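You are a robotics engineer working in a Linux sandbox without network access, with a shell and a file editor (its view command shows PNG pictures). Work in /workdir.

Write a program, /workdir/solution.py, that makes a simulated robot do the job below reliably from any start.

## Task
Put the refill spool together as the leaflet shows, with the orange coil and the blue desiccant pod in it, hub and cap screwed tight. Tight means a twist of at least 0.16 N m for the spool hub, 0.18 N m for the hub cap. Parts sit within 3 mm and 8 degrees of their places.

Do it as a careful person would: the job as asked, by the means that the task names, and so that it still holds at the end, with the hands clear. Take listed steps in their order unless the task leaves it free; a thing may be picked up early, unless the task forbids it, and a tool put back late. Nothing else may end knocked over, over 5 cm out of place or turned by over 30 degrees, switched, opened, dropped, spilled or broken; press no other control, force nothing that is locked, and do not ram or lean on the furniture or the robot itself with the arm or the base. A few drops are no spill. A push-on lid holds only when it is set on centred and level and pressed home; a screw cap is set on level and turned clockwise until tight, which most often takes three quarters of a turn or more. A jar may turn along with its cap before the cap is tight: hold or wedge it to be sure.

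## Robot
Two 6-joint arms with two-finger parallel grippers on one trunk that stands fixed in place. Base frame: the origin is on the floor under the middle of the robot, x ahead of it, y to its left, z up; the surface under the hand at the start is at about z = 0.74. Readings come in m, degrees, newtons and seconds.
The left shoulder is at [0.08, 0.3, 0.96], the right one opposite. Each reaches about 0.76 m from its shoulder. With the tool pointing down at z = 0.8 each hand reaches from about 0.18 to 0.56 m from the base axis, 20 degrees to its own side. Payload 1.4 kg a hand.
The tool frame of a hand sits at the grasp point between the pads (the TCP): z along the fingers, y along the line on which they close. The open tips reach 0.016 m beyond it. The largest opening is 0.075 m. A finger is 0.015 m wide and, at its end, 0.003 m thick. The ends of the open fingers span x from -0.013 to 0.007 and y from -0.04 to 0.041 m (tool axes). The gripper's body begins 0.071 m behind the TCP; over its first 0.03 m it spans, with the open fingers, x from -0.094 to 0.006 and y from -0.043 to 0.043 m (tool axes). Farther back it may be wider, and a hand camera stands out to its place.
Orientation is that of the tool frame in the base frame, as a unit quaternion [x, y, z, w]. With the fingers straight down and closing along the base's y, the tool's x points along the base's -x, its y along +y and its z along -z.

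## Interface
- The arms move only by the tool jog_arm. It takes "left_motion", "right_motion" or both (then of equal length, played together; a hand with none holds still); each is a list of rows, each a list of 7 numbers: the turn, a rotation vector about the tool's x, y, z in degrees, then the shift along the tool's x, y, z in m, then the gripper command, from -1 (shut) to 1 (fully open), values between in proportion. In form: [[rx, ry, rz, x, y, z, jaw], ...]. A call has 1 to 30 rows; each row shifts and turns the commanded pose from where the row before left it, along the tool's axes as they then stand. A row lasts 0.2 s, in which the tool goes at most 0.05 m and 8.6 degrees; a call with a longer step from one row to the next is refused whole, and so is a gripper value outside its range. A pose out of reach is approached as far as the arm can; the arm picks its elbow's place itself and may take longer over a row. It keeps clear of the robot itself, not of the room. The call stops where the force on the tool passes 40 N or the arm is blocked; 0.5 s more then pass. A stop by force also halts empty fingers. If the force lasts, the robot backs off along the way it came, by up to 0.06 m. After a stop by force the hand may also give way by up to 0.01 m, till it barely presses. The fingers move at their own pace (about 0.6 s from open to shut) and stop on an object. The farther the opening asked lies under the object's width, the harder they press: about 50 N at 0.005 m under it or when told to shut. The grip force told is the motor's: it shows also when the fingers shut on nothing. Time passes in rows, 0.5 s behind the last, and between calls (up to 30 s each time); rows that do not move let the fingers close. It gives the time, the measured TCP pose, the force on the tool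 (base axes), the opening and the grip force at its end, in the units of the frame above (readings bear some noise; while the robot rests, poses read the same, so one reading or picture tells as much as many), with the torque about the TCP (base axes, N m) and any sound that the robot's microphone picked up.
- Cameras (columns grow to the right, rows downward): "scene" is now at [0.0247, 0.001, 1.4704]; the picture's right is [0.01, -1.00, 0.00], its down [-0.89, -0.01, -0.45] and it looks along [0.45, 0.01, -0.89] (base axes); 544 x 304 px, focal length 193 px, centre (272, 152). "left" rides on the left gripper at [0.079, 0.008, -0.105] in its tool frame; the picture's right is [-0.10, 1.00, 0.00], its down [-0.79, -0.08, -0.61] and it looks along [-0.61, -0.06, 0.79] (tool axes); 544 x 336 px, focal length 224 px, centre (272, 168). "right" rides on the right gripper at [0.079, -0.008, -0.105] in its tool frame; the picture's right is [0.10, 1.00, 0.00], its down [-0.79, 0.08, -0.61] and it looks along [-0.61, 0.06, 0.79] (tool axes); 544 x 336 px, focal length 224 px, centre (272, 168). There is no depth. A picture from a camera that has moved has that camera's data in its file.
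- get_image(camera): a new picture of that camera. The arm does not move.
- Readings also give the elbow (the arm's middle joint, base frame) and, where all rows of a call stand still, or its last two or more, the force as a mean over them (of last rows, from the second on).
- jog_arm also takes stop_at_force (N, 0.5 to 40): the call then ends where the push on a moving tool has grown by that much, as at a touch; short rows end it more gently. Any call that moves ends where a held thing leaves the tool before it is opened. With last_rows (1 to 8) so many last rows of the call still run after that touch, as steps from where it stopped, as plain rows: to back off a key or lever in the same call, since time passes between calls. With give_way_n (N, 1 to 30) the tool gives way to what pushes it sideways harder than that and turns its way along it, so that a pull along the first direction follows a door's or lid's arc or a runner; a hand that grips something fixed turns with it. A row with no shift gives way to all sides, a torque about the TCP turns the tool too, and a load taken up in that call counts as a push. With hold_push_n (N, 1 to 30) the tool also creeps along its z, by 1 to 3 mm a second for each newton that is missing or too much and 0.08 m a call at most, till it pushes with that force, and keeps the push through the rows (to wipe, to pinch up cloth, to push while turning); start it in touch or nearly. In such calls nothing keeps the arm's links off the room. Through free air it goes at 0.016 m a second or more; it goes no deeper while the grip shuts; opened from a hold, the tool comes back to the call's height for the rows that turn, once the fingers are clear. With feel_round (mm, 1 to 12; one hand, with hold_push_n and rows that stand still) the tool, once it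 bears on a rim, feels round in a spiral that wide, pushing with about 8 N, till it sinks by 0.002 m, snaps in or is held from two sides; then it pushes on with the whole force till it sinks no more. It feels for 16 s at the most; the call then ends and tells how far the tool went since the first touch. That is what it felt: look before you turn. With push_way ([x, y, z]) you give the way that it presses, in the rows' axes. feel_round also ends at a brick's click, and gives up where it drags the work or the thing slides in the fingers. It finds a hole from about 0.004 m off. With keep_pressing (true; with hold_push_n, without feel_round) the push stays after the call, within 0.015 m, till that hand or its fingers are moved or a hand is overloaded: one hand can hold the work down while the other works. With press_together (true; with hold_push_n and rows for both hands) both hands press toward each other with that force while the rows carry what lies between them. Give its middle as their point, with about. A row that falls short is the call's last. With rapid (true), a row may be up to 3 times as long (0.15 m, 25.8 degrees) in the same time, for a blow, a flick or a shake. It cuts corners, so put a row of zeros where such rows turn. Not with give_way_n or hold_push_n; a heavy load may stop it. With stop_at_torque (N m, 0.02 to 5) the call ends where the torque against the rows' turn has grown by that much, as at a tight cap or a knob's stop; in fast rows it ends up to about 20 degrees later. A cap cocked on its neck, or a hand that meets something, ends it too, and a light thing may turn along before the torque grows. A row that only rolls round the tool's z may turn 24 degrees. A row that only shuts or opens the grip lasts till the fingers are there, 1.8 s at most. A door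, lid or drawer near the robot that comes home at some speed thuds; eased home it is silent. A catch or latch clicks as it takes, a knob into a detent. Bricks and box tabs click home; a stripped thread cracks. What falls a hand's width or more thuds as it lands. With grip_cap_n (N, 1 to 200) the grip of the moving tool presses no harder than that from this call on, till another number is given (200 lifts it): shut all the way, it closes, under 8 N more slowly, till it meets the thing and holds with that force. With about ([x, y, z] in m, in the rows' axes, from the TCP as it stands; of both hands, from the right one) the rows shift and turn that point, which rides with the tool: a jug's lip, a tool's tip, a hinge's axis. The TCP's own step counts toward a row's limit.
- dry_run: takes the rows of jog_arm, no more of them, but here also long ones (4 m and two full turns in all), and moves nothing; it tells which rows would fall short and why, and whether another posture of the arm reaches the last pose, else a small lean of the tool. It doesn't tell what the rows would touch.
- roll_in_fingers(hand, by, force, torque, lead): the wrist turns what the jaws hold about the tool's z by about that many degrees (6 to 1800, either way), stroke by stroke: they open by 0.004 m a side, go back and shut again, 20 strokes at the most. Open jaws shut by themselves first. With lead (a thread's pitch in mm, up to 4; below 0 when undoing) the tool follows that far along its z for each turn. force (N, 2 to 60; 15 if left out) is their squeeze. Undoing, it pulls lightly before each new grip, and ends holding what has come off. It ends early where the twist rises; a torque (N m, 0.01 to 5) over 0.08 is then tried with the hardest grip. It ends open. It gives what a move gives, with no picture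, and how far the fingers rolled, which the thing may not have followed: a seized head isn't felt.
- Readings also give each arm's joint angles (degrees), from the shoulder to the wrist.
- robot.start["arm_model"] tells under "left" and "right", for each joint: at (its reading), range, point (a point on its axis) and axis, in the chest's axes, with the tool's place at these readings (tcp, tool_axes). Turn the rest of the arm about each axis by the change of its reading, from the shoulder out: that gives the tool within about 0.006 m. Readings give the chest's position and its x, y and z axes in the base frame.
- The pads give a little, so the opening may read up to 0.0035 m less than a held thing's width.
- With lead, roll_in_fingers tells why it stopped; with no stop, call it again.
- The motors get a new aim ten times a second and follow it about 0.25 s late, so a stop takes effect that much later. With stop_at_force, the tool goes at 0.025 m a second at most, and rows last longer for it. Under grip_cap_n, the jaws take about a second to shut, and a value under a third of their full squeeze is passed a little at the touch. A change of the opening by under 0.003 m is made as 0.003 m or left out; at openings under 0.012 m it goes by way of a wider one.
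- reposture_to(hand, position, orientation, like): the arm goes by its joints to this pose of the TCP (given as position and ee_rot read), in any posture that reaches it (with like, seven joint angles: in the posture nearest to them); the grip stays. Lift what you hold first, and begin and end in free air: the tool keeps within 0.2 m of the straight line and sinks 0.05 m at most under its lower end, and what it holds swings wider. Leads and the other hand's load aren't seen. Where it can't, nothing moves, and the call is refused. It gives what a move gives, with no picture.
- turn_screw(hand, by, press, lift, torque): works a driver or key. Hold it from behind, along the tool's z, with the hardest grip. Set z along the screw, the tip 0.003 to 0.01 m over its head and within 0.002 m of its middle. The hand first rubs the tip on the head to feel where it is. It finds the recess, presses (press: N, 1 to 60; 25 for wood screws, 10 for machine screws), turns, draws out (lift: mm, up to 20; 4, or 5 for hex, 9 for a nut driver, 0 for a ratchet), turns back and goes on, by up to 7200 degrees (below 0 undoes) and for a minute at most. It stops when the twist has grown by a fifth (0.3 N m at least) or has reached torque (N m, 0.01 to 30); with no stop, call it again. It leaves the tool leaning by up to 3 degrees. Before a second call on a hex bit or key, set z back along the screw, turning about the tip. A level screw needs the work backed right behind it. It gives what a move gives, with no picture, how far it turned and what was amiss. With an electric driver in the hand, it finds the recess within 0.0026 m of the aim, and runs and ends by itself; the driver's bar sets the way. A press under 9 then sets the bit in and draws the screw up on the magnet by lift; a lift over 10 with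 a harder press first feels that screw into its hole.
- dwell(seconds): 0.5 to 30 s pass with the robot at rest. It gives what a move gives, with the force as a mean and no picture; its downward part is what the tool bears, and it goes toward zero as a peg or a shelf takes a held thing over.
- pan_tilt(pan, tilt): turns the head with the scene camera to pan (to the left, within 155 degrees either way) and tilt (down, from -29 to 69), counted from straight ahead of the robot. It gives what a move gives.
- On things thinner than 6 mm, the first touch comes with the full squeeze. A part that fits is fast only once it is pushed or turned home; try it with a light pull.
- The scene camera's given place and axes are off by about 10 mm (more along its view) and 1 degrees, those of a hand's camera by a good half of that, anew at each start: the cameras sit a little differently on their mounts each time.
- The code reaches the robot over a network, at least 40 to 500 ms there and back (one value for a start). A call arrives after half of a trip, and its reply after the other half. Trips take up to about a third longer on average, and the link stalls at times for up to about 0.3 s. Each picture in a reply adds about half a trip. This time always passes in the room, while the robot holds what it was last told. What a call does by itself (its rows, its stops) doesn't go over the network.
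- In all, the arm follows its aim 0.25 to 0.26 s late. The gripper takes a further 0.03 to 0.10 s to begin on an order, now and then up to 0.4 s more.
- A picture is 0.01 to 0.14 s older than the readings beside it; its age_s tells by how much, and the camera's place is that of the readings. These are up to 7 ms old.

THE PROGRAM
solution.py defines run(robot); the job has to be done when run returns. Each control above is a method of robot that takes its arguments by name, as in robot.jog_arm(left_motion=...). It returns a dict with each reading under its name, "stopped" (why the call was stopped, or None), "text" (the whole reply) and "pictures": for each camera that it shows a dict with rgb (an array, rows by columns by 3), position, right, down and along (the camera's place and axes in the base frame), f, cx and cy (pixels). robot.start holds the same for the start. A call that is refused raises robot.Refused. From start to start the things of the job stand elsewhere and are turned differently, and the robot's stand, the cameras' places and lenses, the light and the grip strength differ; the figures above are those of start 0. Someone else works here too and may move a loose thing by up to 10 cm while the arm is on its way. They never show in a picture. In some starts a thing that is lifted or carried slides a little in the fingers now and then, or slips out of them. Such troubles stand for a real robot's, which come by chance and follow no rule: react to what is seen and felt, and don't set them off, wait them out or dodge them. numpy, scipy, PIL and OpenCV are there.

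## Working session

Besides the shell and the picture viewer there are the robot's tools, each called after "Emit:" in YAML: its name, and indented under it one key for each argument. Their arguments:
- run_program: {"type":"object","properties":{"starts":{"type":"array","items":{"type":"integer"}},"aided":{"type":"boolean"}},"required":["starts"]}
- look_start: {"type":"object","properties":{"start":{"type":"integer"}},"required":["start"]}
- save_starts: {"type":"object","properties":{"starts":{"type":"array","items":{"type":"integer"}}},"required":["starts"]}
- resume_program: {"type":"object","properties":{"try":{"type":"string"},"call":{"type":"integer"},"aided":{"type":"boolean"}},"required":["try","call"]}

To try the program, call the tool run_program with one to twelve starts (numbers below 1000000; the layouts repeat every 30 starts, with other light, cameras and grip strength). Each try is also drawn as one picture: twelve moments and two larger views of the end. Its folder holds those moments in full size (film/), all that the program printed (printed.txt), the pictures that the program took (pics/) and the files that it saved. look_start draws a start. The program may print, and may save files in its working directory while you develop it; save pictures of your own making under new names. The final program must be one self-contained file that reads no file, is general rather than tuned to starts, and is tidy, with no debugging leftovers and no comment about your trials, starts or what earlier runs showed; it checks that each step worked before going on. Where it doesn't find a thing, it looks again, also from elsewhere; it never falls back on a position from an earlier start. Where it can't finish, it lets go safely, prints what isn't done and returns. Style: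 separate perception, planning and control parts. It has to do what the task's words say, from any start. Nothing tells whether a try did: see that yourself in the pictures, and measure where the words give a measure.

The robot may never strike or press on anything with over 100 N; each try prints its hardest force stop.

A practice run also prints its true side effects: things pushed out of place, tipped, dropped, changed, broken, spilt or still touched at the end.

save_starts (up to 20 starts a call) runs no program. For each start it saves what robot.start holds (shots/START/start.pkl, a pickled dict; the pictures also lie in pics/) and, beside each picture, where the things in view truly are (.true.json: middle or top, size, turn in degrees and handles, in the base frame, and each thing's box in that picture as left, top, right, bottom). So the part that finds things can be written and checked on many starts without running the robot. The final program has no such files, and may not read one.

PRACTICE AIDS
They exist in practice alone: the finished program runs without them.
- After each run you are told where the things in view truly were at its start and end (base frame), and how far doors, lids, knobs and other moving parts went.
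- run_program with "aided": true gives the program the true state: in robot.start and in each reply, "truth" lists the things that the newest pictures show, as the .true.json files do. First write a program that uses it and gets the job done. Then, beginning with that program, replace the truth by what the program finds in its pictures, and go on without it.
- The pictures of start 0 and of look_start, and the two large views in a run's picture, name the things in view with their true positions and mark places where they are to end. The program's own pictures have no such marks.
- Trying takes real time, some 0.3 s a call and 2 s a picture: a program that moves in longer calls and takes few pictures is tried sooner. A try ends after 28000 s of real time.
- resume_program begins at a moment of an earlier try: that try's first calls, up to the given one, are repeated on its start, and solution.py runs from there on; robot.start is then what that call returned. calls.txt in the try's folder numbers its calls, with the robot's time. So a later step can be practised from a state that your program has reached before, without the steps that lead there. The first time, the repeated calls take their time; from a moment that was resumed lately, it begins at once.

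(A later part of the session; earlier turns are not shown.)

```bash
cd /workdir && cat src/c_see.py
```

```text
# ======================================================================================
# Perception
# ======================================================================================

# A part is a stack of cylinders (radius, bottom, top) with a bore, about the z of its own
# frame. The steps are the outline as it shows, with rounded edges; height is the full one.
# Colours are counted against the table's.
Shape = namedtuple("Shape", "steps bore height colour")
WHITE, GREY, BLACK = (1.0, 1.0, 1.0), (0.62, 0.66, 0.70), (0.27, 0.27, 0.28)
SHAPES = {
    "base": Shape(((0.0660, 0.0008, 0.0021), (0.0160, 0.0021, 0.0165)), 0, 0.017, BLACK),
    "coil": Shape(((0.0568, 0.0008, 0.0331),), 0.0217, 0.034, (1.1, 0.52, 0.24)),
    "hub": Shape(((0.0203, 0.0006, 0.0430), (0.0197, 0.0430, 0.0534)), 0.0165, 0.054, GREY),
    "pod": Shape(((0.01385, 0.0008, 0.0489),), 0, 0.050, (0.22, 0.42, 0.9)),
    "flange": Shape(((0.0657, 0.0008, 0.0031), (0.0240, 0.0031, 0.0118)), 0.0208, 0.012, BLACK),
    "cap": Shape(((0.0245, 0.0008, 0.0202),), 0, 0.021, (1.1, 0.9, 0.25)),
}
ROLLERS = ("hub", "pod")

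# The edge of a finger as the hand's camera sees it: tool x, thickness, tool z.
FINGER_EDGE = np.array([(-44.3, 2.0, -27.5), (-17.7, 0.2, 1.6), (-5.2, 0.1, 15.5), (4.8, 0.3, 15.9),
                        (5.5, 2.8, 16.0), (5.6, 7.4, -10.5), (5.9, 23.4, -49.9)]) / 1000
FINGER_ROOT = np.array([(6, 28, -68), (6, 0, -68), (-70, 0, -60)]) / 1000
GRIPPER_FRONT = np.array([(6, -60, -54), (6, 60, -54), (6, 60, -75), (6, -60, -75)]) / 1000

# What one picture tells about a part: its pose, the share of its outline that was found
# there, and the residuals slope @ offset + miss for small offsets from that pose.
Sighting = namedtuple("Sighting", "name view pose support count slope miss")


def radius_of(name):
    return SHAPES[name].steps[0][0]


def extent_of(name):
    """The radius of the patch of table that a part may cover, standing or lying."""
    return np.hypot(radius_of(name), SHAPES[name].height / 2) if name in ROLLERS else radius_of(name)


def middle_of(name, pose):
    return pose[..., :3, 3] + pose[..., :3, 2] * SHAPES[name].height / 2


def standing(place, z=TABLE):
    return frame(position=(place[0], place[1], z))


def lying(name, place, yaw):
    """A part on its side with its top towards yaw; its own x points up."""
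    axis = np.array([np.cos(yaw), np.sin(yaw), 0])
    middle = np.array([place[0], place[1], TABLE + radius_of(name)])
    return frame(np.column_stack([UP, np.cross(axis, UP), axis]), middle - axis * SHAPES[name].height / 2)


def reversed_part(name, pose):
    """The same part turned end for end."""
    return pose @ frame(about(0, np.pi), (0, 0, SHAPES[name].height))


def tilt_of(pose):
    return np.arccos(np.clip(pose[2, 2], -1, 1))


def nudged(pose, offset):
    """A part's pose after a shift along its x, y, z and a tilt about its x, y."""
    return pose @ small_frame(np.append(offset, 0))


def offset_between(pose, other):
    local = inverse(pose) @ other
    return np.append(local[:3, 3], (-local[1, 2], local[0, 2]))


def given_pose(picture):
    axes = np.column_stack([picture["right"], picture["down"], picture["along"]])
    return frame(Rotation.from_matrix(axes).as_matrix(), picture["position"])


class View:
    """A picture with its camera's pose, balanced so that the table is white."""

    def __init__(self, picture, pose, covered=()):
        rgb = np.asarray(picture["rgb"], np.float32)
        self.pose, self.focal = pose, picture["f"]
        self.centre = np.array([picture["cx"], picture["cy"]]) - 0.5
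        self.size = np.array(rgb.shape[1::-1])
        hidden = np.zeros(rgb.shape[:2], np.uint8)
        for points in covered:
            cv2.fillConvexPoly(hidden, cv2.convexHull(self.pixels(points).round().astype(np.int32)), 1)
        self.clear = 1 - cv2.dilate(hidden, np.ones((7, 7), np.uint8))
        self.rgb = rgb / self._table_colour(rgb)
        red, _, blue = np.moveaxis(cv2.GaussianBlur(self.rgb, (0, 0), 1.0), -1, 0)
        self.blueness = (blue - red) / (blue + red + 0.1)
        self.layers = np.dstack([self.rgb, 2 * self.blueness])

    def _table_colour(self, rgb):
        grid = np.mgrid[0:self.size[0]:4, 0:self.size[1]:4].reshape(2, -1).T
        rays = self.rays(grid) @ self.pose[:3, :3].T
        spots = self.pose[:3, 3] + rays * (TABLE - self.pose[2, 3]) / np.minimum(rays[:, 2:], -1e-3)
        colours = rgb[grid[:, 1], grid[:, 0]]
        usable = (np.ptp(colours, axis=1) < 0.4 * colours.max(axis=1)) & self.shows(grid)
        near = usable & (abs(spots[:, 0] - 0.52) < 0.2) & (abs(spots[:, 1]) < 0.55)
        colours = colours[near if near.sum() > 300 else usable]
        brightness = colours.sum(axis=1)
        return np.median(colours[brightness >= np.percentile(brightness, 40)], axis=0)

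    def pixels(self, points):
        """Where points given in the camera's frame show."""
        return self.focal * points[..., :2] / np.maximum(points[..., 2:], 1e-3) + self.centre

    def project(self, points):
        return self.pixels(carry(inverse(self.pose), points))

    def rays(self, pixels):
        return np.column_stack([(pixels - self.centre) / self.focal, np.ones(len(pixels))])

    def shows(self, pixels, border=3):
        inside = ((pixels >= border) & (pixels < self.size - border)).all(axis=-1)
        index = np.clip(pixels.round(), 0, self.size - 1).astype(int)
        return inside & (self.clear[index[..., 1], index[..., 0]] > 0)

    @cached_property
    def tones(self):
        """For the table and for each part, the pixels that have its colour."""
        red, green, blue = np.moveaxis(cv2.GaussianBlur(self.rgb, (0, 0), 0.8), -1, 0)
        blueness = self.blueness
        black = (np.maximum(red, blue) < 0.45) & (abs(blueness) < 0.15)
        pod = (blueness > 0.15) & (blue > green)
        return {"base": black, "flange": black, "pod": pod,
                "coil": (green < 0.62 * red) & (blue < 0.45 * red) & (red > 0.35),
                "cap": (green > 0.65 * red) & (green < 1.05 * red) & (blue < 0.58 * green) & (red > 0.35),
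                "hub": (blueness > 0.025) & (blue > 0.25) & ~ndimage.binary_dilation(pod, iterations=4),
                "table": (blueness < 0.025) & (blueness > -0.07) & (green > 0.5)}


def sample(image, pixels):
    pixels = pixels.astype(np.float32)
    return cv2.remap(image, pixels[..., 0], pixels[..., 1], cv2.INTER_LINEAR, borderMode=cv2.BORDER_REPLICATE)


def find_edges(layers, pixels, normals, channels, reach):
    """Along each normal, where its own mix of layers drops most, and by how much.

    Colour is blurred more than brightness, so within a short reach any sharp change counts.
    """
    steps = np.arange(-reach - 3, reach + 3.01, 0.5)
    lines = pixels[:, None] + steps[:, None] * normals[:, None]
    across = normals[:, None, ::-1] * [-1, 1]
    profiles = sum(sample(layers, lines + k * across) for k in (-1, 0, 1)) / 3
    change = ndimage.gaussian_filter1d(profiles, 1.4 if reach <= 2 else 2.4, axis=1, order=1)
    drop = np.linalg.norm(change, axis=2) if reach <= 2 else -np.einsum("nsc,nc->ns", change, channels)
    peaks = (drop >= np.roll(drop, 1, axis=1)) & (drop >= np.roll(drop, -1, axis=1)) & (abs(steps) <= reach)
    score = np.where(peaks, drop * np.exp(-0.5 * (steps / reach) ** 2), -np.inf)
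    rows, best = np.arange(len(pixels)), np.clip(score.argmax(axis=1), 5, len(steps) - 6)
    before, at, after = (drop[rows, best + k] for k in (-1, 0, 1))
    offsets = steps[best] + 0.25 * (before - after) / np.minimum(before - 2 * at + after, -1e-9)
    contrast = ((profiles[rows, best - 5] - profiles[rows, best + 5]) * channels).sum(axis=1)
    return np.where(peaks[rows, best], offsets, 0), contrast * peaks[rows, best]


def jacobian(function, x, step=1e-5):
    value = function(x)
    return value, np.column_stack([(function(x + step * e) - value) / step for e in np.eye(len(x))])


def robust_fit(residuals, x, spread, scale, rounds=3):
    """Gauss-Newton for pixel residuals with outliers, drawn to zero by the spread of x."""
    for _ in range(rounds):
        miss, slope = jacobian(residuals, x)
        weights = 1 / (scale ** 2 + miss ** 2)
        normal = slope.T @ (slope * weights[:, None]) + np.diag(spread ** -2.0)
        x = x - np.linalg.solve(normal, slope.T @ (weights * miss) + x / spread ** 2)
    return x


def finger_points(profile, gap, side):
    return (profile + [0, gap / 2, 0]) * [1, side, 1]


def fit_mount(pictures, gap, nominal):
    """Where a hand's camera truly sits in the tool frame, from the fingers' outline."""
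    view = View(pictures[0], frame())
    darkness = -np.percentile([np.max(p["rgb"], axis=2) for p in pictures], 70, axis=0).astype(np.float32)
    image = np.dstack([darkness / -np.percentile(darkness, 30)] * 3)
    shares = np.concatenate([i + (np.arange(n) + 0.5) / n for i, n in enumerate((10, 5, 3, 1, 8, 10))])
    edge, onward = (np.column_stack([np.interp(s, np.arange(7), c) for c in FINGER_EDGE.T])
                    for s in (shares, shares + 0.01))
    points, ahead = (np.vstack([finger_points(e, gap, side) for side in (-1, 1)]) for e in (edge, onward))

    def shown(x, which=points):
        return view.pixels(carry(inverse(nominal @ small_frame(x)), which))

    x, spread = np.zeros(6), np.array([0.006] * 3 + [0.6 * DEG] * 3)
    for reach in (30, 20, 12, 8, 4, 2.5, 2, 2):
        pixels = shown(x)
        normals = unit(shown(x, ahead) - pixels)[:, ::-1] * [1, -1] * np.repeat([-1, 1], len(edge))[:, None]
        offsets, contrast = find_edges(image, pixels, normals, np.full((len(points), 3), 1 / 3), reach)
        found, good = pixels + offsets[:, None] * normals, contrast > 0.15
        x = robust_fit(lambda y: ((shown(y) - found) * normals).sum(axis=1)[good], x, spread, 0.2 * reach)
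    if np.mean(good & (abs(offsets) < 0.7)) < 0.7:
        raise Trouble("the fingers do not show in their camera")
    return nominal @ small_frame(x)


def outline(shape, eye):
    """Points on a part's rims and flanks, with their tangents, in the part's own frame."""
    rims = [(radius, z) for radius, *ends in shape.steps for z in ends]
    if shape.bore:
        rims += [(shape.bore, shape.steps[0][1]), (shape.bore, shape.steps[-1][2])]
    points, tangents = [], []
    for radius, z in rims:
        turns = about(2, np.linspace(0, 2 * np.pi, int(1500 * radius) + 30, endpoint=False))
        points.append(turns @ (radius, 0, z))
        tangents.append(turns[:, :, 1])
    for radius, bottom, top in shape.steps:
        heights = np.arange(bottom + 0.002, top - 0.001, 0.002)
        for sign in (-1, 1):
            angle = np.arctan2(eye[1], eye[0]) + sign * np.arccos(min(1, radius / np.hypot(*eye[:2])))
            points.append(about(2, angle) @ (radius, 0, 0) + np.outer(heights, UP))
            tangents.append(np.tile(UP, (len(heights), 1)))
    return np.vstack(points), np.vstack(tangents)


def depths(shape, eye, rays):
    """How far rays from the eye go before they meet a part, all in the part's own frame."""
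    a, b, c = (rays[:, :2] ** 2).sum(axis=1) + 1e-12, rays[:, :2] @ eye[:2], eye[:2] @ eye[:2]
    walls = [(*step, -1) for step in shape.steps] + [(shape.bore, shape.steps[0][1], shape.steps[-1][2], 1)]
    nearest = np.full(len(rays), np.inf)
    for radius, bottom, top, side in walls:
        square = b * b - a * (c - radius ** 2)
        depth = (side * np.sqrt(np.maximum(square, 0)) - b) / a
        z = eye[2] + depth * rays[:, 2]
        nearest = np.where((square > 0) & (depth > 0) & (z >= bottom) & (z <= top), np.minimum(nearest, depth), nearest)
    for radius, *ends in shape.steps:
        for z in ends:
            depth = (z - eye[2]) / np.where(rays[:, 2] == 0, 1e-9, rays[:, 2])
            square = (a * depth + 2 * b) * depth + c
            hit = (depth > 0) & (square <= radius ** 2) & (square >= shape.bore ** 2)
            nearest = np.where(hit, np.minimum(nearest, depth), nearest)
    return nearest


def seen_depths(view, name, pose, pixels):
    camera = inverse(pose) @ view.pose
    return depths(SHAPES[name], camera[:3, 3], view.rays(pixels) @ camera[:3, :3].T)


def contrast_channel(colour, behind):
    """The mix of a view's layers that drops by one from a colour to what lies behind it."""
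    if {colour, behind} == {GREY, WHITE}:
        return np.array([-0.35, -0.35, -0.35, 8.0]) * (1 if colour == GREY else -1)
    step = np.subtract(colour, behind)
    mix = step if BLACK in (colour, behind) else step - step.mean()
    return np.append(mix / max(mix @ step, 1e-9), 0)


def silhouette(view, name, pose, others):
    """A part's visible outline: own points, pixels, outward normals and colour channels."""
    local = inverse(view.pose) @ pose
    points, tangents = outline(SHAPES[name], inverse(local)[:3, 3])
    spots = carry(local, points)
    pixels = view.pixels(spots)
    normals = unit(view.pixels(carry(local, points + 1e-4 * tangents)) - pixels + 1e-9)[:, ::-1] * [1, -1]
    ahead, astern = (np.isfinite(seen_depths(view, name, pose, pixels + k * normals)) for k in (0.15, -0.15))
    normals[ahead] *= -1
    keep = (ahead != astern) & (spots[:, 2] > 0.03) & view.shows(pixels)
    points, spots, pixels, normals = points[keep], spots[keep], pixels[keep], normals[keep]
    outside = np.array([np.full(len(points), 9.0)] + [seen_depths(view, *other, pixels + 1.5 * normals)
                                                      for other in others.items()])
    inside = np.min([outside[0]] + [seen_depths(view, *other, pixels - 1.5 * normals)
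                                    for other in others.items()], axis=0)
    behind = [WHITE] + [SHAPES[other].colour for other in others]
    channels = np.array([contrast_channel(SHAPES[name].colour, b) for b in behind])[outside.argmin(axis=0)]
    keep = (np.minimum(inside, outside.min(axis=0)) > spots[:, 2] - 0.003) & channels.any(axis=1)
    return points[keep], pixels[keep], normals[keep], channels[keep]


def trace(view, name, guess, spread, others, reaches=(10, 6, 3, 2, 2)):
    """Fit a part's outline to a picture, starting from a guess that may be off by spread."""
    others = {other: pose for other, pose in others.items() if other != name}
    x, eye = np.zeros(5), inverse(view.pose)
    for reach in reaches:
        points, pixels, normals, channels = silhouette(view, name, nudged(guess, x), others)
        if len(points) < 12:
            return None
        offsets, contrast = find_edges(view.layers, pixels, normals, channels, reach)
        found, good = pixels + offsets[:, None] * normals, contrast > 0.25
        if good.sum() < 10:
            return None

        def residuals(pose):
            return ((view.pixels(carry(eye @ pose, points)) - found) * normals).sum(axis=1)[good]

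        x = robust_fit(lambda y: residuals(nudged(guess, y)), x, np.asarray(spread), 0.3 * reach, 2)
    pose = nudged(guess, x)
    miss, slope = jacobian(lambda y: residuals(nudged(pose, y)), np.zeros(5))
    table = np.linalg.qr(np.column_stack([slope, miss]) / np.hypot(0.7, 1.5 * miss)[:, None], mode="r")
    count = int((abs(miss) < 1).sum())
    return Sighting(name, view, pose, count / len(points), count, table[:5, :5], table[:5, 5])


def softened(sighting, shift, tilt):
    """The same sighting, trusted only as far as its camera's pose is known."""
    lever = (inverse(sighting.pose) @ sighting.view.pose)[:3, 3]
    wobble = np.zeros((5, 6))
    wobble[:3, :3] = shift * np.eye(3)
    wobble[:3, 3:] = tilt * np.cross(np.eye(3), lever)
    wobble[3:, 3:5] = tilt * np.eye(2)
    noise = sighting.slope @ wobble
    whitener = np.linalg.inv(np.linalg.cholesky(np.eye(5) + noise @ noise.T))
    return sighting._replace(slope=whitener @ sighting.slope, miss=whitener @ sighting.miss)


def misfit(sighting, pose):
    return sighting.slope @ offset_between(sighting.pose, pose) + sighting.miss


def combine(sightings, guess, spread):
    """The pose that suits several sightings of a part best."""
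    sightings = [softened(s, 0.0004, 0.1 * DEG) for s in sightings]

    def residuals(x):
        return np.concatenate([misfit(s, nudged(guess, x * spread)) for s in sightings] + [x])

    return nudged(guess, least_squares(residuals, np.zeros(5)).x * spread)


class Chart:
    """A map of the table top from the head camera: where parts may be, and what else stands there."""

    CELL = 0.004
    X, Y = np.mgrid[0.1:0.95:CELL, -0.68:0.68:CELL]

    def __init__(self, view, poses):
        light = cv2.GaussianBlur(view.rgb.mean(axis=2), (0, 0), 1.0)
        plain = view.tones["table"] & (np.hypot(*np.gradient(light)) < 0.022)
        plain = ndimage.binary_opening(self.flatten(view, plain, TABLE)[0] > 0.5, self.disc(0.02))
        among_parts = abs(self.X - np.median([pose[0, 3] for pose in poses.values()])) < 0.03
        bare = ndimage.binary_propagation(plain & among_parts & (abs(self.Y) < 0.5), mask=plain)
        if not bare.any():
            raise Trouble("the table does not show")
        top = self.hull(bare)
        pixels = view.project(np.dstack([self.X, self.Y, np.full(self.X.shape, TABLE)])).reshape(-1, 2)
        parts = np.any([np.isfinite(seen_depths(view, *item, pixels)) for item in poses.items()], axis=0)
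        parts = ndimage.binary_dilation(parts.reshape(self.X.shape), self.disc(0.025))
        labels, _ = ndimage.label(ndimage.binary_opening(top & ~bare & ~parts, self.disc(0.03)))
        things = np.zeros(top.shape, bool)
        for label in np.unique(labels[(self.X > 0.8) & (labels > 0)]):
            things |= self.hull(labels == label)
        self.field = ndimage.binary_dilation(top, self.disc(0.04)) & ~ndimage.binary_erosion(things, self.disc(0.02))
        self.room = self.CELL * ndimage.distance_transform_edt(np.pad(top & ~things, 1))[1:-1, 1:-1]
        self.clearance = self.CELL * (ndimage.distance_transform_edt(~things) - ndimage.distance_transform_edt(things))

    @classmethod
    def disc(cls, radius):
        reach = int(radius / cls.CELL)
        return np.hypot(*np.mgrid[-reach:reach + 1, -reach:reach + 1]) * cls.CELL <= radius

    @staticmethod
    def hull(layer):
        cells = np.argwhere(layer)[:, ::-1].astype(np.int32)
        return cv2.fillConvexPoly(np.zeros(layer.shape, np.uint8), cv2.convexHull(cells), 1) > 0

    @classmethod
    def flatten(cls, view, image, z):
        """A picture laid on a level plane, and where the camera sees that plane."""
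        pixels = view.project(np.dstack([cls.X, cls.Y, np.full(cls.X.shape, z)])).clip(-10, 5000)
        shown = view.shows(pixels, 1).astype(np.float32)
        return sample(image.astype(np.float32), pixels) * shown, shown

    @classmethod
    def at(cls, layer, points):
        index = ((np.asarray(points)[..., :2] - (cls.X[0, 0], cls.Y[0, 0])) / cls.CELL).round().astype(int)
        index = np.clip(index, 0, np.array(cls.X.shape) - 1)
        return layer[index[..., 0], index[..., 1]]


def blobs(view, name, field, level=TABLE, count=2):
    """The likeliest places of a part on the table, by its colour and size."""
    shape, radius = SHAPES[name], max(radius_of(name), 0.018)
    z = level + min(shape.height / 2, 0.022) * (shape.colour != BLACK)
    (tone, shown), (table, _) = (Chart.flatten(view, view.tones[key], z) for key in (name, "table"))

    def share(layer, inner, outer):
        kernel = Chart.disc(outer).astype(np.float32)
        kernel -= np.pad(Chart.disc(inner), int(outer / Chart.CELL) - int(inner / Chart.CELL))
        sums = [cv2.filter2D(a, -1, kernel / kernel.sum(), borderType=cv2.BORDER_CONSTANT) for a in (layer, shown)]
        return sums[0] / np.maximum(sums[1], 0.3)

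    wide, ring = radius > 0.05, (radius + 0.008, radius + 0.022)
    score = share(tone, 0.026 * wide, radius) - 0.6 * share(tone, *ring) - 0.4 * (1 - share(table, *ring))
    if wide:
        score -= 0.4 * abs(share(tone, 0, 0.013) - (shape.bore == 0))
    score *= field
    places = []
    while len(places) < count and score.max() > 0.35:
        best = np.unravel_index(score.argmax(), score.shape)
        places.append((np.array([Chart.X[best], Chart.Y[best]]), float(score[best])))
        score[np.hypot(Chart.X - Chart.X[best], Chart.Y - Chart.Y[best]) < radius + 0.015] = 0
    return places


def survey(view, names, field):
    """Rough places of parts in a wide view; no two of them get the same spot."""
    options = sorted(((score, name, place) for name in names for place, score in blobs(view, name, field)),
                     key=lambda option: -option[0])
    places = {}
    for score, name, place in options:
        taken = any(np.linalg.norm(place - spot) < max(radius_of(name), radius_of(other), 0.025)
                    for other, spot in places.items())
        if score > 0.45 and name not in places and not taken:
            places[name] = place
    return places


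def spread_on_table(pose, slack=0.015, depth=0.002, tilt=0.5 * DEG):
    """How far the pose of a part that rests on the table may be off."""
    if abs(pose[2, 2]) > 0.7:
        return np.array([slack, slack, depth, tilt, tilt])
    return np.array([depth, slack, slack, 20 * DEG, tilt])


def search(view, name, field, others, depth=0.002, tilt=0.5 * DEG, level=TABLE):
    """Find a part anywhere on the table in a picture, standing or on its side."""
    best = None
    for place, score in blobs(view, name, field, level):
        guesses = [standing(place, level)]
        if name in ROLLERS:
            guesses += [lying(name, place, yaw) for yaw in np.arange(0, 180, 30) * DEG]
        for guess in guesses:
            reach = np.clip(0.012 * view.focal / np.linalg.norm(guess[:3, 3] - view.pose[:3, 3]), 3, 16)
            sighting = trace(view, name, guess, spread_on_table(guess, 0.015, depth, tilt), others,
                             (reach, reach, 0.3 * reach + 2, 3, 2, 2))
            if sighting and sighting.support > 0.5:
                merit = score + sighting.support
                if best is None or merit > best[0]:
                    best = merit, sighting


def thread_marks(view, pose):
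    """How plainly ring lines show next to the hub's bottom and next to its top."""
    eye = (inverse(pose) @ view.pose)[:3, 3]
    height = SHAPES["hub"].height
    turns = about(2, np.arctan2(eye[1], eye[0]) + np.linspace(-50, 50, 21) * DEG)
    marks = []
    for heights in (np.arange(0.002, 0.014, 0.00025), height - np.arange(0.002, 0.014, 0.00025)):
        points = (turns @ (0.0199, 0, 0))[:, None] + np.outer(heights, UP)
        pixels = view.project(carry(pose, points.reshape(-1, 3))).reshape(len(turns), -1, 2)
        light = np.log(sample(view.rgb, pixels).mean(axis=2) + 0.05)[view.shows(pixels).all(axis=1)]
        if len(light) < 6:
            return None
        profile = light.mean(axis=0)
        ripple = profile - ndimage.gaussian_filter1d(profile, 4, mode="nearest")
        marks.append(ripple[5:-3].std())
    return marks


def calibrate(models, shots, places):
    """Fit the arms' errors and the parts' places to sightings: (side, joints, mount, sighting)."""
    sides, names = list(models), list(places)
    shots = [(*shot[:3], softened(shot[3], 0.0005, 0.15 * DEG)) for shot in shots]
    spread = np.concatenate([ArmModel.SPREAD] * len(sides) + [np.full(2 * len(names), 0.03)])
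    middle = np.concatenate([np.zeros(18 * len(sides))] + [places[name] for name in names])

    def unpack(x):
        errors, spots = np.split(middle + x * spread, [18 * len(sides)])
        return ({side: ArmModel(models[side].kinematics, e) for side, e in zip(sides, errors.reshape(-1, 18))},
                dict(zip(names, spots.reshape(-1, 2))))

    def residuals(x):
        fitted, spots = unpack(x)
        return np.concatenate([
            misfit(s, s.view.pose @ inverse(fitted[side].forward(q) @ mount) @ standing(spots[s.name]))
            for side, q, mount, s in shots])

    x = np.concatenate([models[side].errors for side in sides] + [places[name] for name in names])
    x = (x - middle) / spread
    for tolerance in (30, 10, 4, 3):
        miss, slope = jacobian(residuals, x, 1e-4)
        weights = np.repeat(1 / (1 + (miss.reshape(-1, 5) ** 2).sum(axis=1) / tolerance ** 2), 5)
        x -= np.linalg.solve(slope.T @ (slope * weights[:, None]) + np.eye(len(x)), slope.T @ (weights * miss) + x)
    return (*unpack(x), np.linalg.norm(residuals(x).reshape(-1, 5), axis=1))


def hand_view(picture, tool, mount, gap):
    """The view of a hand's camera, with the gripper masked out."""
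    profile = np.vstack([FINGER_EDGE, FINGER_ROOT])
    covered = [finger_points(profile, gap, side) for side in (-1, 1)] + [GRIPPER_FRONT]
    return View(picture, tool @ mount, [carry(inverse(mount), points) for points in covered])
```

```bash
cd /workdir && cat src/d_plan.py src/e_ctrl.py
```

```text
# ======================================================================================
# Planning
# ======================================================================================

# How a part is taken: how far the finger tips reach below its top, how far from its axis,
# the width between the pads, the opening beforehand and the squeeze in newtons.
Grip = namedtuple("Grip", "depth offset width opening force")
GRIPS = {
    "base": Grip(0.010, 0, 0.032, 0.054, 30),
    "coil": Grip(0.016, 0.0385, 0.036, 0.056, 40),
    "hub": Grip(0.015, 0, 0.040, 0.062, 60),
    "pod": Grip(0.010, 0, 0.028, 0.048, 12),
    "flange": Grip(0.0065, 0, 0.048, 0.066, 30),
    "cap": Grip(0.013, 0, 0.049, 0.070, 60),
}
TIP, PAD = 0.0157, 0.006
CAMERA = np.array([0.079, 0, -0.105])
TOP_LEANS = np.array([5, 10, 15, 20, 25, 30, 35, 40]) * DEG
SIDE_LEANS = np.array([-50, -45, 50, 55]) * DEG
FLAT_LEANS = np.array([-50, -55, -60, -70, -80, 100, 110, 120, 130]) * DEG
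SPINS = frame(about(2, np.arange(0, 360, 10) * DEG))
SCREW_LEANS = np.array([10, 15, 20]) * DEG

Transfer = namedtuple("Transfer", "cost side hold pick place target")


def hand_points(gap):
    """Points on the fingers and on the rest of the hand, in the tool frame."""
    finger = np.array([(5, 2, 16), (-5, 2, 16), (6, 6, 3), (-17, 3, 2), (6, 8, -10), (-12, 8, -12), (-31, 3, -13),
                       (6, 15, -30), (-20, 12, -30), (-45, 4, -28), (6, 24, -50), (-30, 22, -50), (-65, 8, -50)]) / 1000
    body = np.mgrid[-0.094:0.006:5j, -0.05:0.05:5j, -0.071:-0.071:1j].reshape(3, -1).T
    camera = np.mgrid[0.057:0.101:2j, -0.028:0.028:3j, -0.127:-0.085:2j].reshape(3, -1).T
    wrist = np.mgrid[-0.094:0.0:2j, -0.04:0.04:2j, -0.2:-0.1:2j].reshape(3, -1).T
    return np.vstack([finger_points(finger, gap, side) for side in (-1, 1)]), np.vstack([body, camera, wrist])


def part_points(name):
    rim = about(2, np.arange(12) * 30 * DEG) @ (radius_of(name), 0, 0)
    return np.vstack([rim, rim + SHAPES[name].steps[0][2] * UP])


def distance_to(points, name, pose):
    local = carry(inverse(pose), points)
    out = np.hypot(local[..., 0], local[..., 1])
    return np.min([np.hypot(np.maximum(out - radius, 0), np.maximum(abs(local[..., 2] - (low + high) / 2)
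                                                                    - (high - low) / 2, 0))
                   for radius, low, high in SHAPES[name].steps], axis=0)


def hold_for(name, lean, side=1):
    """A part's pose in the tool frame when the hand leans this much against its axis."""
    grip, height = GRIPS[name], SHAPES[name].height
    level, reach = (height - grip.depth, TIP) if abs(lean) < 44 * DEG else (0.66 * height, PAD)
    return frame(position=(0, 0, reach)) @ inverse(frame(tool_axes(0, lean), (0, side * grip.offset, level)))


def backed_off(tool, height=0.035, back=0.05):
    """The pose from which the hand's camera looks at what the hand is about to take."""
    return shifted(tool, height * UP - back * tool[..., :3, 2])


class Planner:
    """Chooses arms, grips, spots and ways, from the chart and the parts' poses."""

    def __init__(self, models, chart, poses):
        self.models, self.chart, self.poses = models, chart, poses

    def room(self, points, skip=()):
        """How far sets of points keep from the parts and from the tall things on the table."""
        room = Chart.at(self.chart.clearance, points) + 0.25 * np.minimum(points[..., 2] - TABLE, 0.25) - 0.008
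        for name, pose in self.poses.items():
            if name not in skip:
                room = np.minimum(room, distance_to(points, name, pose))
        return room.min(axis=-1)

    def hand_room(self, tools, gap, skip=()):
        """The hand's clearance; its fingers may come near the table and the skipped parts."""
        fingers, rest = (carry(tools, points) for points in hand_points(gap))
        return np.min([self.room(fingers, skip) - 0.002, fingers[..., 2].min(axis=-1) - TABLE + 0.008,
                       self.room(rest, skip) - 0.005, rest[..., 2].min(axis=-1) - TABLE - 0.008], axis=0)

    def strain(self, side, tools, gap, skip=()):
        """How awkward it is to work at these tool poses; infinite where it can't be done."""
        model = self.models[side]
        margin = np.min([model.margin(t) for t in (tools, raised(tools, 0.08), backed_off(tools))], axis=0)
        cost = np.full(margin.shape, np.inf)
        within = margin > 1.5 * DEG
        if within.any():
            room, q = self.hand_room(tools[within], gap, skip), model.backward(tools[within])
            cost[within] = (np.where(room > 0, 3 * np.maximum(0, 1 - room / 0.01), np.inf)
                            + 3 * np.maximum(0, 1 - margin[within] / (12 * DEG)) + 0.3 * abs(q[:, 5]) + 0.5 * abs(q[:, 4]))
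        return cost

    def tool_for(self, side, name, hold, poses, skip=()):
        """For each of a part's poses, the least strain and the tool pose that has it."""
        tools = poses[:, None] @ SPINS @ inverse(hold)
        level = abs(tools[..., 2, 1] - np.median(tools[..., 2, 1], axis=1, keepdims=True)) < 0.1
        level &= tools[..., 2, 2] < -0.4
        cost = np.full(level.shape, np.inf)
        cost[level] = self.strain(side, tools[level], GRIPS[name].opening, (name, *skip))
        best = cost.argmin(axis=1)
        return cost.min(axis=1), tools[np.arange(len(poses)), best]

    def transfer(self, name, start, targets, penalties=0, sides=SIDES, skip=(), top_leans=TOP_LEANS):
        """The easiest way for one hand to take a part and set it at one of the targets."""
        upright = [abs(pose[2, 2]) > 0.7 for pose in (start, targets[0])]
        leans = (FLAT_LEANS, SIDE_LEANS, top_leans)[sum(upright)]
        best = None
        for side, lean, wall in product(sides, leans, (1, -1) if GRIPS[name].offset else (1,)):
            hold = hold_for(name, lean, wall)
            (taking,), (pick,) = self.tool_for(side, name, hold, start[None])
            taking += 4 * abs(lean - 17 * DEG) * all(upright)
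            if np.isfinite(taking) and (best is None or taking < best.cost):
                setting, places = self.tool_for(side, name, hold, targets, skip)
                costs = taking + setting + penalties
                index = costs.argmin()
                if np.isfinite(costs[index]) and (best is None or costs[index] < best.cost):
                    best = Transfer(costs[index], side, hold, pick, places[index], targets[index])
        return best

    def ease_of_taking(self, name, poses, leans, sides):
        walls = (1, -1) if GRIPS[name].offset else (1,)
        return np.min([self.tool_for(side, name, hold_for(name, lean, wall), poses)[0] + 2 * (abs(lean) > 26 * DEG)
                       for side, lean, wall in product(sides, leans, walls)], axis=0)

    def approach(self, name, near, sides, leans):
        """A move on the table that brings a part closer to standing ready for one of these arms."""
        start = self.poses[name]
        places, spare = self.spots(name)
        if not len(places):
            return None
        crowding = 2 * np.maximum(0, 1 - spare / 0.04) + 2 * np.linalg.norm(places - near, axis=1)
        targets = np.array([standing(place) for place in places])
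        ease = self.ease_of_taking(name, targets, leans[1::2], sides)
        plan = self.transfer(name, start, targets, crowding + ease)
        if name not in ROLLERS or tilt_of(start) < 45 * DEG or (plan and plan.cost < 6):
            return plan
        best = np.argsort(crowding + np.minimum(ease, 9))[:20]
        targets = np.array([lying(name, places[i], yaw) for i in best for yaw in np.arange(0, 360, 30) * DEG])
        ease = self.ease_of_taking(name, targets, SIDE_LEANS, SIDES)
        turned = self.transfer(name, start, targets, np.repeat(crowding[best], 12) + 2 * ease + 2)
        return min((p for p in (plan, turned) if p), key=lambda p: p.cost, default=None)

    def stroke(self, side, name, pose, hold, skip):
        """The longest clockwise turn that a hand can give a part: its first pose and its angle."""
        model = self.models[side]
        tools = pose @ SPINS @ inverse(hold)
        rolls = model.backward(tools)[:, 5]
        tools, rolls = tools[np.argsort(-rolls)], -np.sort(-rolls)
        free = (abs(rolls) < 100 * DEG) & (model.margin(tools) > 3 * DEG) & (model.margin(raised(tools, 0.04)) > 0)
        free &= self.hand_room(tools, GRIPS[name].opening, (name, *skip)) > 0.005
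        runs, count = ndimage.label(free)
        if not count:
            return tools[0], 0.0
        longest = runs == np.bincount(runs)[1:].argmax() + 1
        return tools[longest][0], (longest.sum() - 1) * 10 * DEG

    def screwing_strain(self, side, place):
        """How awkward it is for an arm to turn the hub and the cap at a place."""
        pose, hold = standing(place, TABLE + 0.01), hold_for("hub", SCREW_LEANS[1])
        first, angle = self.stroke(side, "hub", pose, hold, SHAPES)
        if angle < 90 * DEG:
            return np.inf
        return 2 * (190 * DEG - angle) + 3 * max(0, 1 - self.models[side].margin(first) / (15 * DEG))

    def building_spots(self):
        """Places to build the spool on and their costs; the first is where the base lies."""
        places, spare = self.spots("base", 0.012)
        near = abs(places[:, 1]) < 0.25
        places, spare = np.vstack([self.poses["base"][:2, 3], places[near]]), np.append(0.03, spare[near])
        strains = np.sort([[self.screwing_strain(side, place) for side in SIDES] for place in places])
        costs = strains[:, 0] + 0.5 * np.minimum(strains[:, 1], 5) + 2 * np.maximum(0, 1 - spare / 0.03)
        return np.array([standing(place) for place in places]), costs

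    def spots(self, name, gap=0.03):
        """Places on the table that have room for a part, and how much they have to spare."""
        places = np.mgrid[0.28:0.62:0.03, -0.48:0.49:0.04].reshape(2, -1).T
        spare = Chart.at(self.chart.room, places) - 0.01
        for other, pose in self.poses.items():
            if other != name:
                spare = np.minimum(spare, np.linalg.norm(places - middle_of(other, pose)[:2], axis=1) - extent_of(other))
        spare -= extent_of(name) + gap
        return places[spare > 0], spare[spare > 0]

    def way(self, side, start, goal, gap, held=None):
        """Poses from start to goal over everything on the table; held is (name, hold)."""
        model = self.models[side]
        points = np.vstack(hand_points(gap) + ((carry(held[1], part_points(held[0])),) if held else ()))

        def lifted(pose, height):
            return raised(pose, max(0, TABLE + height - carry(pose, points)[:, 2].min()))

        def leg(a, b):
            first, last = model.backward(a), model.backward(b)
            shares = np.linspace(0, 1, int(max(np.abs(last - first).max() / (6 * DEG), apart(a, b)[0] / 0.03)) + 2)[1:]
            swung = model.forward(first + np.outer(shares, last - first))
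            straight = frame(swung[:, :3, :3], a[:3, 3] + np.outer(shares, b[:3, 3] - a[:3, 3]))
            return list(np.where((model.margin(straight) > 0)[:, None, None], straight, swung))

        ways = []
        for height, pull in [(0.03, 0), (0.06, 0)] * bool(held) + [(0.085, 0), (0.085, 0.06), (0.085, 0.12)]:
            up, over = lifted(start, height), lifted(goal, height)
            stops = [up, over] if not pull else [up] + [self._pulled(model, p, pull) for p in (up, over)] + [over]
            poses = [lifted(pose, height) for a, b in zip(stops, stops[1:]) for pose in leg(a, b)]
            room = self.room(carry(np.array(poses), points))
            wanted = min(room[0], room[-1], 0.02) if height > 0.08 else 0.024
            ways.append((min(room.min() - wanted, 0) - 0.01 * pull, leg(start, up) + poses + leg(over, goal)))
            if ways[-1][0] > -0.004:
                return ways[-1][1]
        return max(ways[-3:], key=lambda way: way[0])[1]

    @staticmethod
    def _pulled(model, pose, distance):
        pulled = shifted(pose, (-distance, 0, 0.5 * distance))
        return pulled if model.margin(pulled) > 0 else pose

    def viewpoints(self, side, point, distances, yaws=np.arange(-100, 101, 20), leans=(-10, 0, 10, 20, 30, 40)):
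        """Reachable, clear tool poses whose camera has a point well in view."""
        model = self.models[side]
        yaws, leans, distances = np.array(list(product(yaws, leans, distances))).T
        axes = tool_axes(model.heading(point) + yaws * DEG, leans * DEG)
        tools = frame(axes, point - distances[:, None] * axes[:, :, 2])
        tools = tools[model.margin(tools) > 4 * DEG]
        return tools[self.hand_room(tools, 0.075) > 0.012] if len(tools) else tools

    def close_view(self, point, distance, across=np.zeros(3), sides=SIDES):
        """The arm and tool pose that best show a point, if possible square to a direction."""
        options = []
        for side in sides:
            tools = self.viewpoints(side, point, (distance, 1.25 * distance))
            if len(tools):
                q, sights = self.models[side].backward(tools), carry(tools, CAMERA[None])[:, 0] - point
                costs = (3 * abs(unit(sights) @ across) + 8 * np.linalg.norm(sights, axis=1) - unit(sights)[:, 2]
                         + 0.2 * abs(q[:, 5]) + 0.3 * abs(q[:, 4]) + 0.3 * abs(q[:, 0]))
                options.append((costs.min(), side, tools[costs.argmin()]))
        if not options:
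            raise Trouble("no hand gets near enough to look")
        return min(options, key=lambda option: option[0])[1:]

    def calibration_views(self, side, names, count=9):
        """Views of the wide parts that differ most in the arm's joints."""
        tools = np.vstack([self.viewpoints(side, middle_of(name, self.poses[name]), (0.14, 0.2, 0.28))
                           for name in names])
        tools = tools[(tools[:, 2, 3] > TABLE + 0.115) & (tools[:, 0, 3] > 0.25)]
        tools = tools[(self.hand_room(tools, 0.075) > 0.045) & (tools[:, 1, 3] * SIGN[side] > -0.12)]
        if not len(tools):
            return []
        joints = self.models[side].backward(tools) * [1.5, 1.5, 1.5, 1, 1, 0.7]
        distance, chosen = np.linalg.norm(joints - joints.mean(axis=0), axis=1), []
        for _ in range(count):
            chosen.append(distance.argmax())
            gaps = np.linalg.norm(joints - joints[chosen[-1]], axis=1)
            distance = gaps if len(chosen) == 1 else np.minimum(distance, gaps)
        return [tools[i] for i in sorted(set(chosen), key=lambda i: joints[i, 5] * SIGN[side])]


def parked(side):
    return frame(tool_axes(SIGN[side] * 45 * DEG, 0), (0.25, SIGN[side] * 0.52, 0.96))


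# ======================================================================================
# Control
# ======================================================================================

class Link:
    """The connection to the robot; it keeps the newest readings."""

    def __init__(self, robot):
        self.robot, self.readings = robot, robot.start

    def call(self, name, **arguments):
        try:
            reply = getattr(self.robot, name)(**arguments)
        except self.robot.Refused as refusal:
            raise Trouble(f"{name} was refused: {refusal}") from refusal
        if "left_position" in reply:
            self.readings = reply
        return reply

    def picture(self, camera):
        return self.call("get_image", camera=camera)["pictures"][camera]


class Arm:
    """One arm with its hand and camera.

    The joints are springs with friction. The motors' aim is kept here, and is set beyond the
    goal by the lag that friction causes and by the stretch that a wanted force needs.
    """

    STIFFNESS = np.array([80.0, 80.0, 80.0, 10.0, 10.0, 10.0])
    LAG = np.array([[0.38, 1.2, 0.5, 0.5, 0.5, 0.55], [0.38, 1.5, 0.8, 0.8, 0.55, 0.6]]) * DEG
    FULL_GAP = 0.075

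    def __init__(self, link, side):
        self.link, self.side = link, side
        start = link.robot.start
        self.kinematics = Kinematics(start["arm_model"][side], np.round(start["chest position"], 3))
        self.model = ArmModel(self.kinematics)
        self.aim = self.read_pose()
        self.given_mount = inverse(self.aim) @ given_pose(start["pictures"][side])
        self.mount = self.given_mount
        self.lag = self.LAG.copy()
        self.opening = self.FULL_GAP
        self.held = self.hold = None
        self.weight = 0.0

    # ---- readings

    def read_pose(self):
        readings = self.link.readings
        return frame(Rotation.from_quat(readings[self.side + "_ee_rot"]).as_matrix(),
                     readings[self.side + "_position"])

    def joints(self):
        return self.kinematics.backward(self.read_pose())

    def pose(self):
        return self.model.forward(self.joints())

    def gap(self):
        return self.link.readings[self.side + "_finger_gap"]

    def is_holding(self):
        return self.held is not None and abs(self.gap() - GRIPS[self.held].width) < 0.005

    def part_pose(self):
        return self.pose() @ self.hold

    def snapshot(self):
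        """A picture of the hand's camera with the joint angles at which it was taken."""
        picture = self.link.picture(self.side)
        return picture, self.kinematics.backward(given_pose(picture) @ inverse(self.given_mount))

    def view_of(self, picture, q):
        return hand_view(picture, self.model.forward(q), self.mount, self.gap())

    def look(self):
        return self.view_of(*self.snapshot())

    # ---- aims

    def play(self, aims, **options):
        """Send the motors through these joint aims, one row each or more for long steps."""
        jaw = float(np.clip(2 * self.opening / self.FULL_GAP - 1, -1, 1))
        rows = []
        for q in aims:
            start, goal = self.aim, self.kinematics.forward(q)
            distance, angle = apart(start, goal)
            count = int(max(distance / 0.045, angle / (8 * DEG))) + 1
            for i in range(1, count + 1):
                pose = blend(start, goal, i / count)
                step = inverse(self.aim) @ pose
                rows.append([*map(float, turn_of(step[:3, :3]) / DEG), *map(float, step[:3, 3]), jaw])
                self.aim = pose
        for first in range(0, len(rows), 30):
            reply = self.link.call("jog_arm", **{self.side + "_motion": rows[first:first + 30]}, **options)
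            if reply["stopped"]:
                self.aim = self.read_pose()
                raise Trouble(f"the {self.side} arm was stopped: {reply['stopped']}")

    def bearing(self, q, press=0.0):
        """The aim at which the joints rest at q, with the load in the hand and a downward push."""
        tool = self.kinematics.forward(q)
        point = middle_of(self.held, tool @ self.hold) if self.held else tool[:3, 3]
        return q + self.kinematics.joint_torques(q, point, (self.weight - press) * UP) / self.STIFFNESS

    def lead(self, way):
        """How far the aims must run ahead of joints that are to move this way."""
        return np.clip(way / (0.1 * DEG), -1, 1) * np.where(way > 0, *self.lag)

    def follow(self, poses, press=0.0, learn=False):
        """Take the tool through poses, let the joints come to rest and ease off the lead."""
        path = np.vstack([self.joints(), self.model.backward(np.array(poses))])
        ways = np.diff(path, axis=0) * min(len(poses), 4)
        aims = [self.bearing(q, press) + self.lead(way) for q, way in zip(path[1:], ways)]
        first = [self.bearing(path[0], press) + 0.7 * self.lead(ways[0])] * (len(poses) > 1)
        self.play(first + aims + aims[-1:] * 2 + [self.bearing(path[-1], press)])
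        if learn:
            short = path[-1] - self.joints()
            self.lag += 0.35 * np.array([short * (ways[-1] > 0.1 * DEG), -short * (ways[-1] < -0.1 * DEG)])
            self.lag = np.clip(self.lag, 0.3 * self.LAG, 2 * self.LAG)

    def slide(self, goal, step=0.008, press=0.0, learn=False):
        """Move the tool along a straight line."""
        start = self.pose()
        distance, angle = apart(start, goal)
        count = int(max(distance, angle * 0.2) / step) + 1
        self.follow([blend(start, goal, i / count) for i in range(1, count + 1)], press, learn)

    def settle(self, goal, point=(0, 0, TIP), within=0.0005, tries=6):
        """Creep up on a goal until a point of the tool is this near to it, seen from above."""
        point = np.array([point], float)
        wanted = carry(goal, point)[0]
        shares, ways = np.zeros(6), np.zeros(6)
        for _ in range(tries):
            q, pose = self.joints(), self.pose()
            error = wanted - carry(pose, point)[0]
            near = abs(error[2]) < 0.0015 and apart(pose, goal)[1] < 0.7 * DEG
            if near and np.hypot(*error[:2]) < within:
                break
            way = self.model.backward(goal) - q
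            if near and np.hypot(*error[:2]) < 0.002:
                slope = jacobian(lambda x: carry(self.model.forward(q + np.r_[0, 0, 0, x, 0]), point)[0, :2], np.zeros(2))[1]
                way = np.r_[0, 0, 0, np.linalg.solve(slope, error[:2]), 0]
            way *= abs(way) > np.array([0.04, 0.07, 0.07, 0.07, 0.07, 0.2]) * DEG
            shares = np.where(way * ways > 0, shares + 0.18, 0.8)
            ways = way
            self.play([self.bearing(q + way) + shares * self.lead(10 * way)] * 3 + [self.bearing(q + way)])
        return wanted - carry(self.pose(), point)[0]

    def bear_down(self, *forces):
        """Change the push on what the tool rests on, step by step so that none acts sideways."""
        for force in forces:
            self.play([self.bearing(self.joints(), force)] * 2)

    def orbit(self, centre, angles):
        """The tool's poses on its way round the upright line through a point."""
        return frame(about(2, angles), centre) @ shifted(self.pose(), -centre)

    def twist(self, press):
        """The clockwise torque on the held part, friction included, by the wrist's lag and as read."""
        q = self.joints()
        way = (self.model.backward(self.orbit(self.part_pose()[:3, 3], -0.01)) - q) / 0.01
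        torques = self.STIFFNESS * (self.kinematics.backward(self.aim) - self.bearing(q, press))
        return (torques[3:] @ way[3:] + self.link.readings[self.side + "_wrist_torque"][2]) / 2

    # ---- fingers

    def set_opening(self, opening, **options):
        self.opening = opening
        self.play([self.kinematics.backward(self.aim)] * 2, **options)

    def shut(self, force):
        self.set_opening(0, grip_cap_n=force)
        return self.gap()
```

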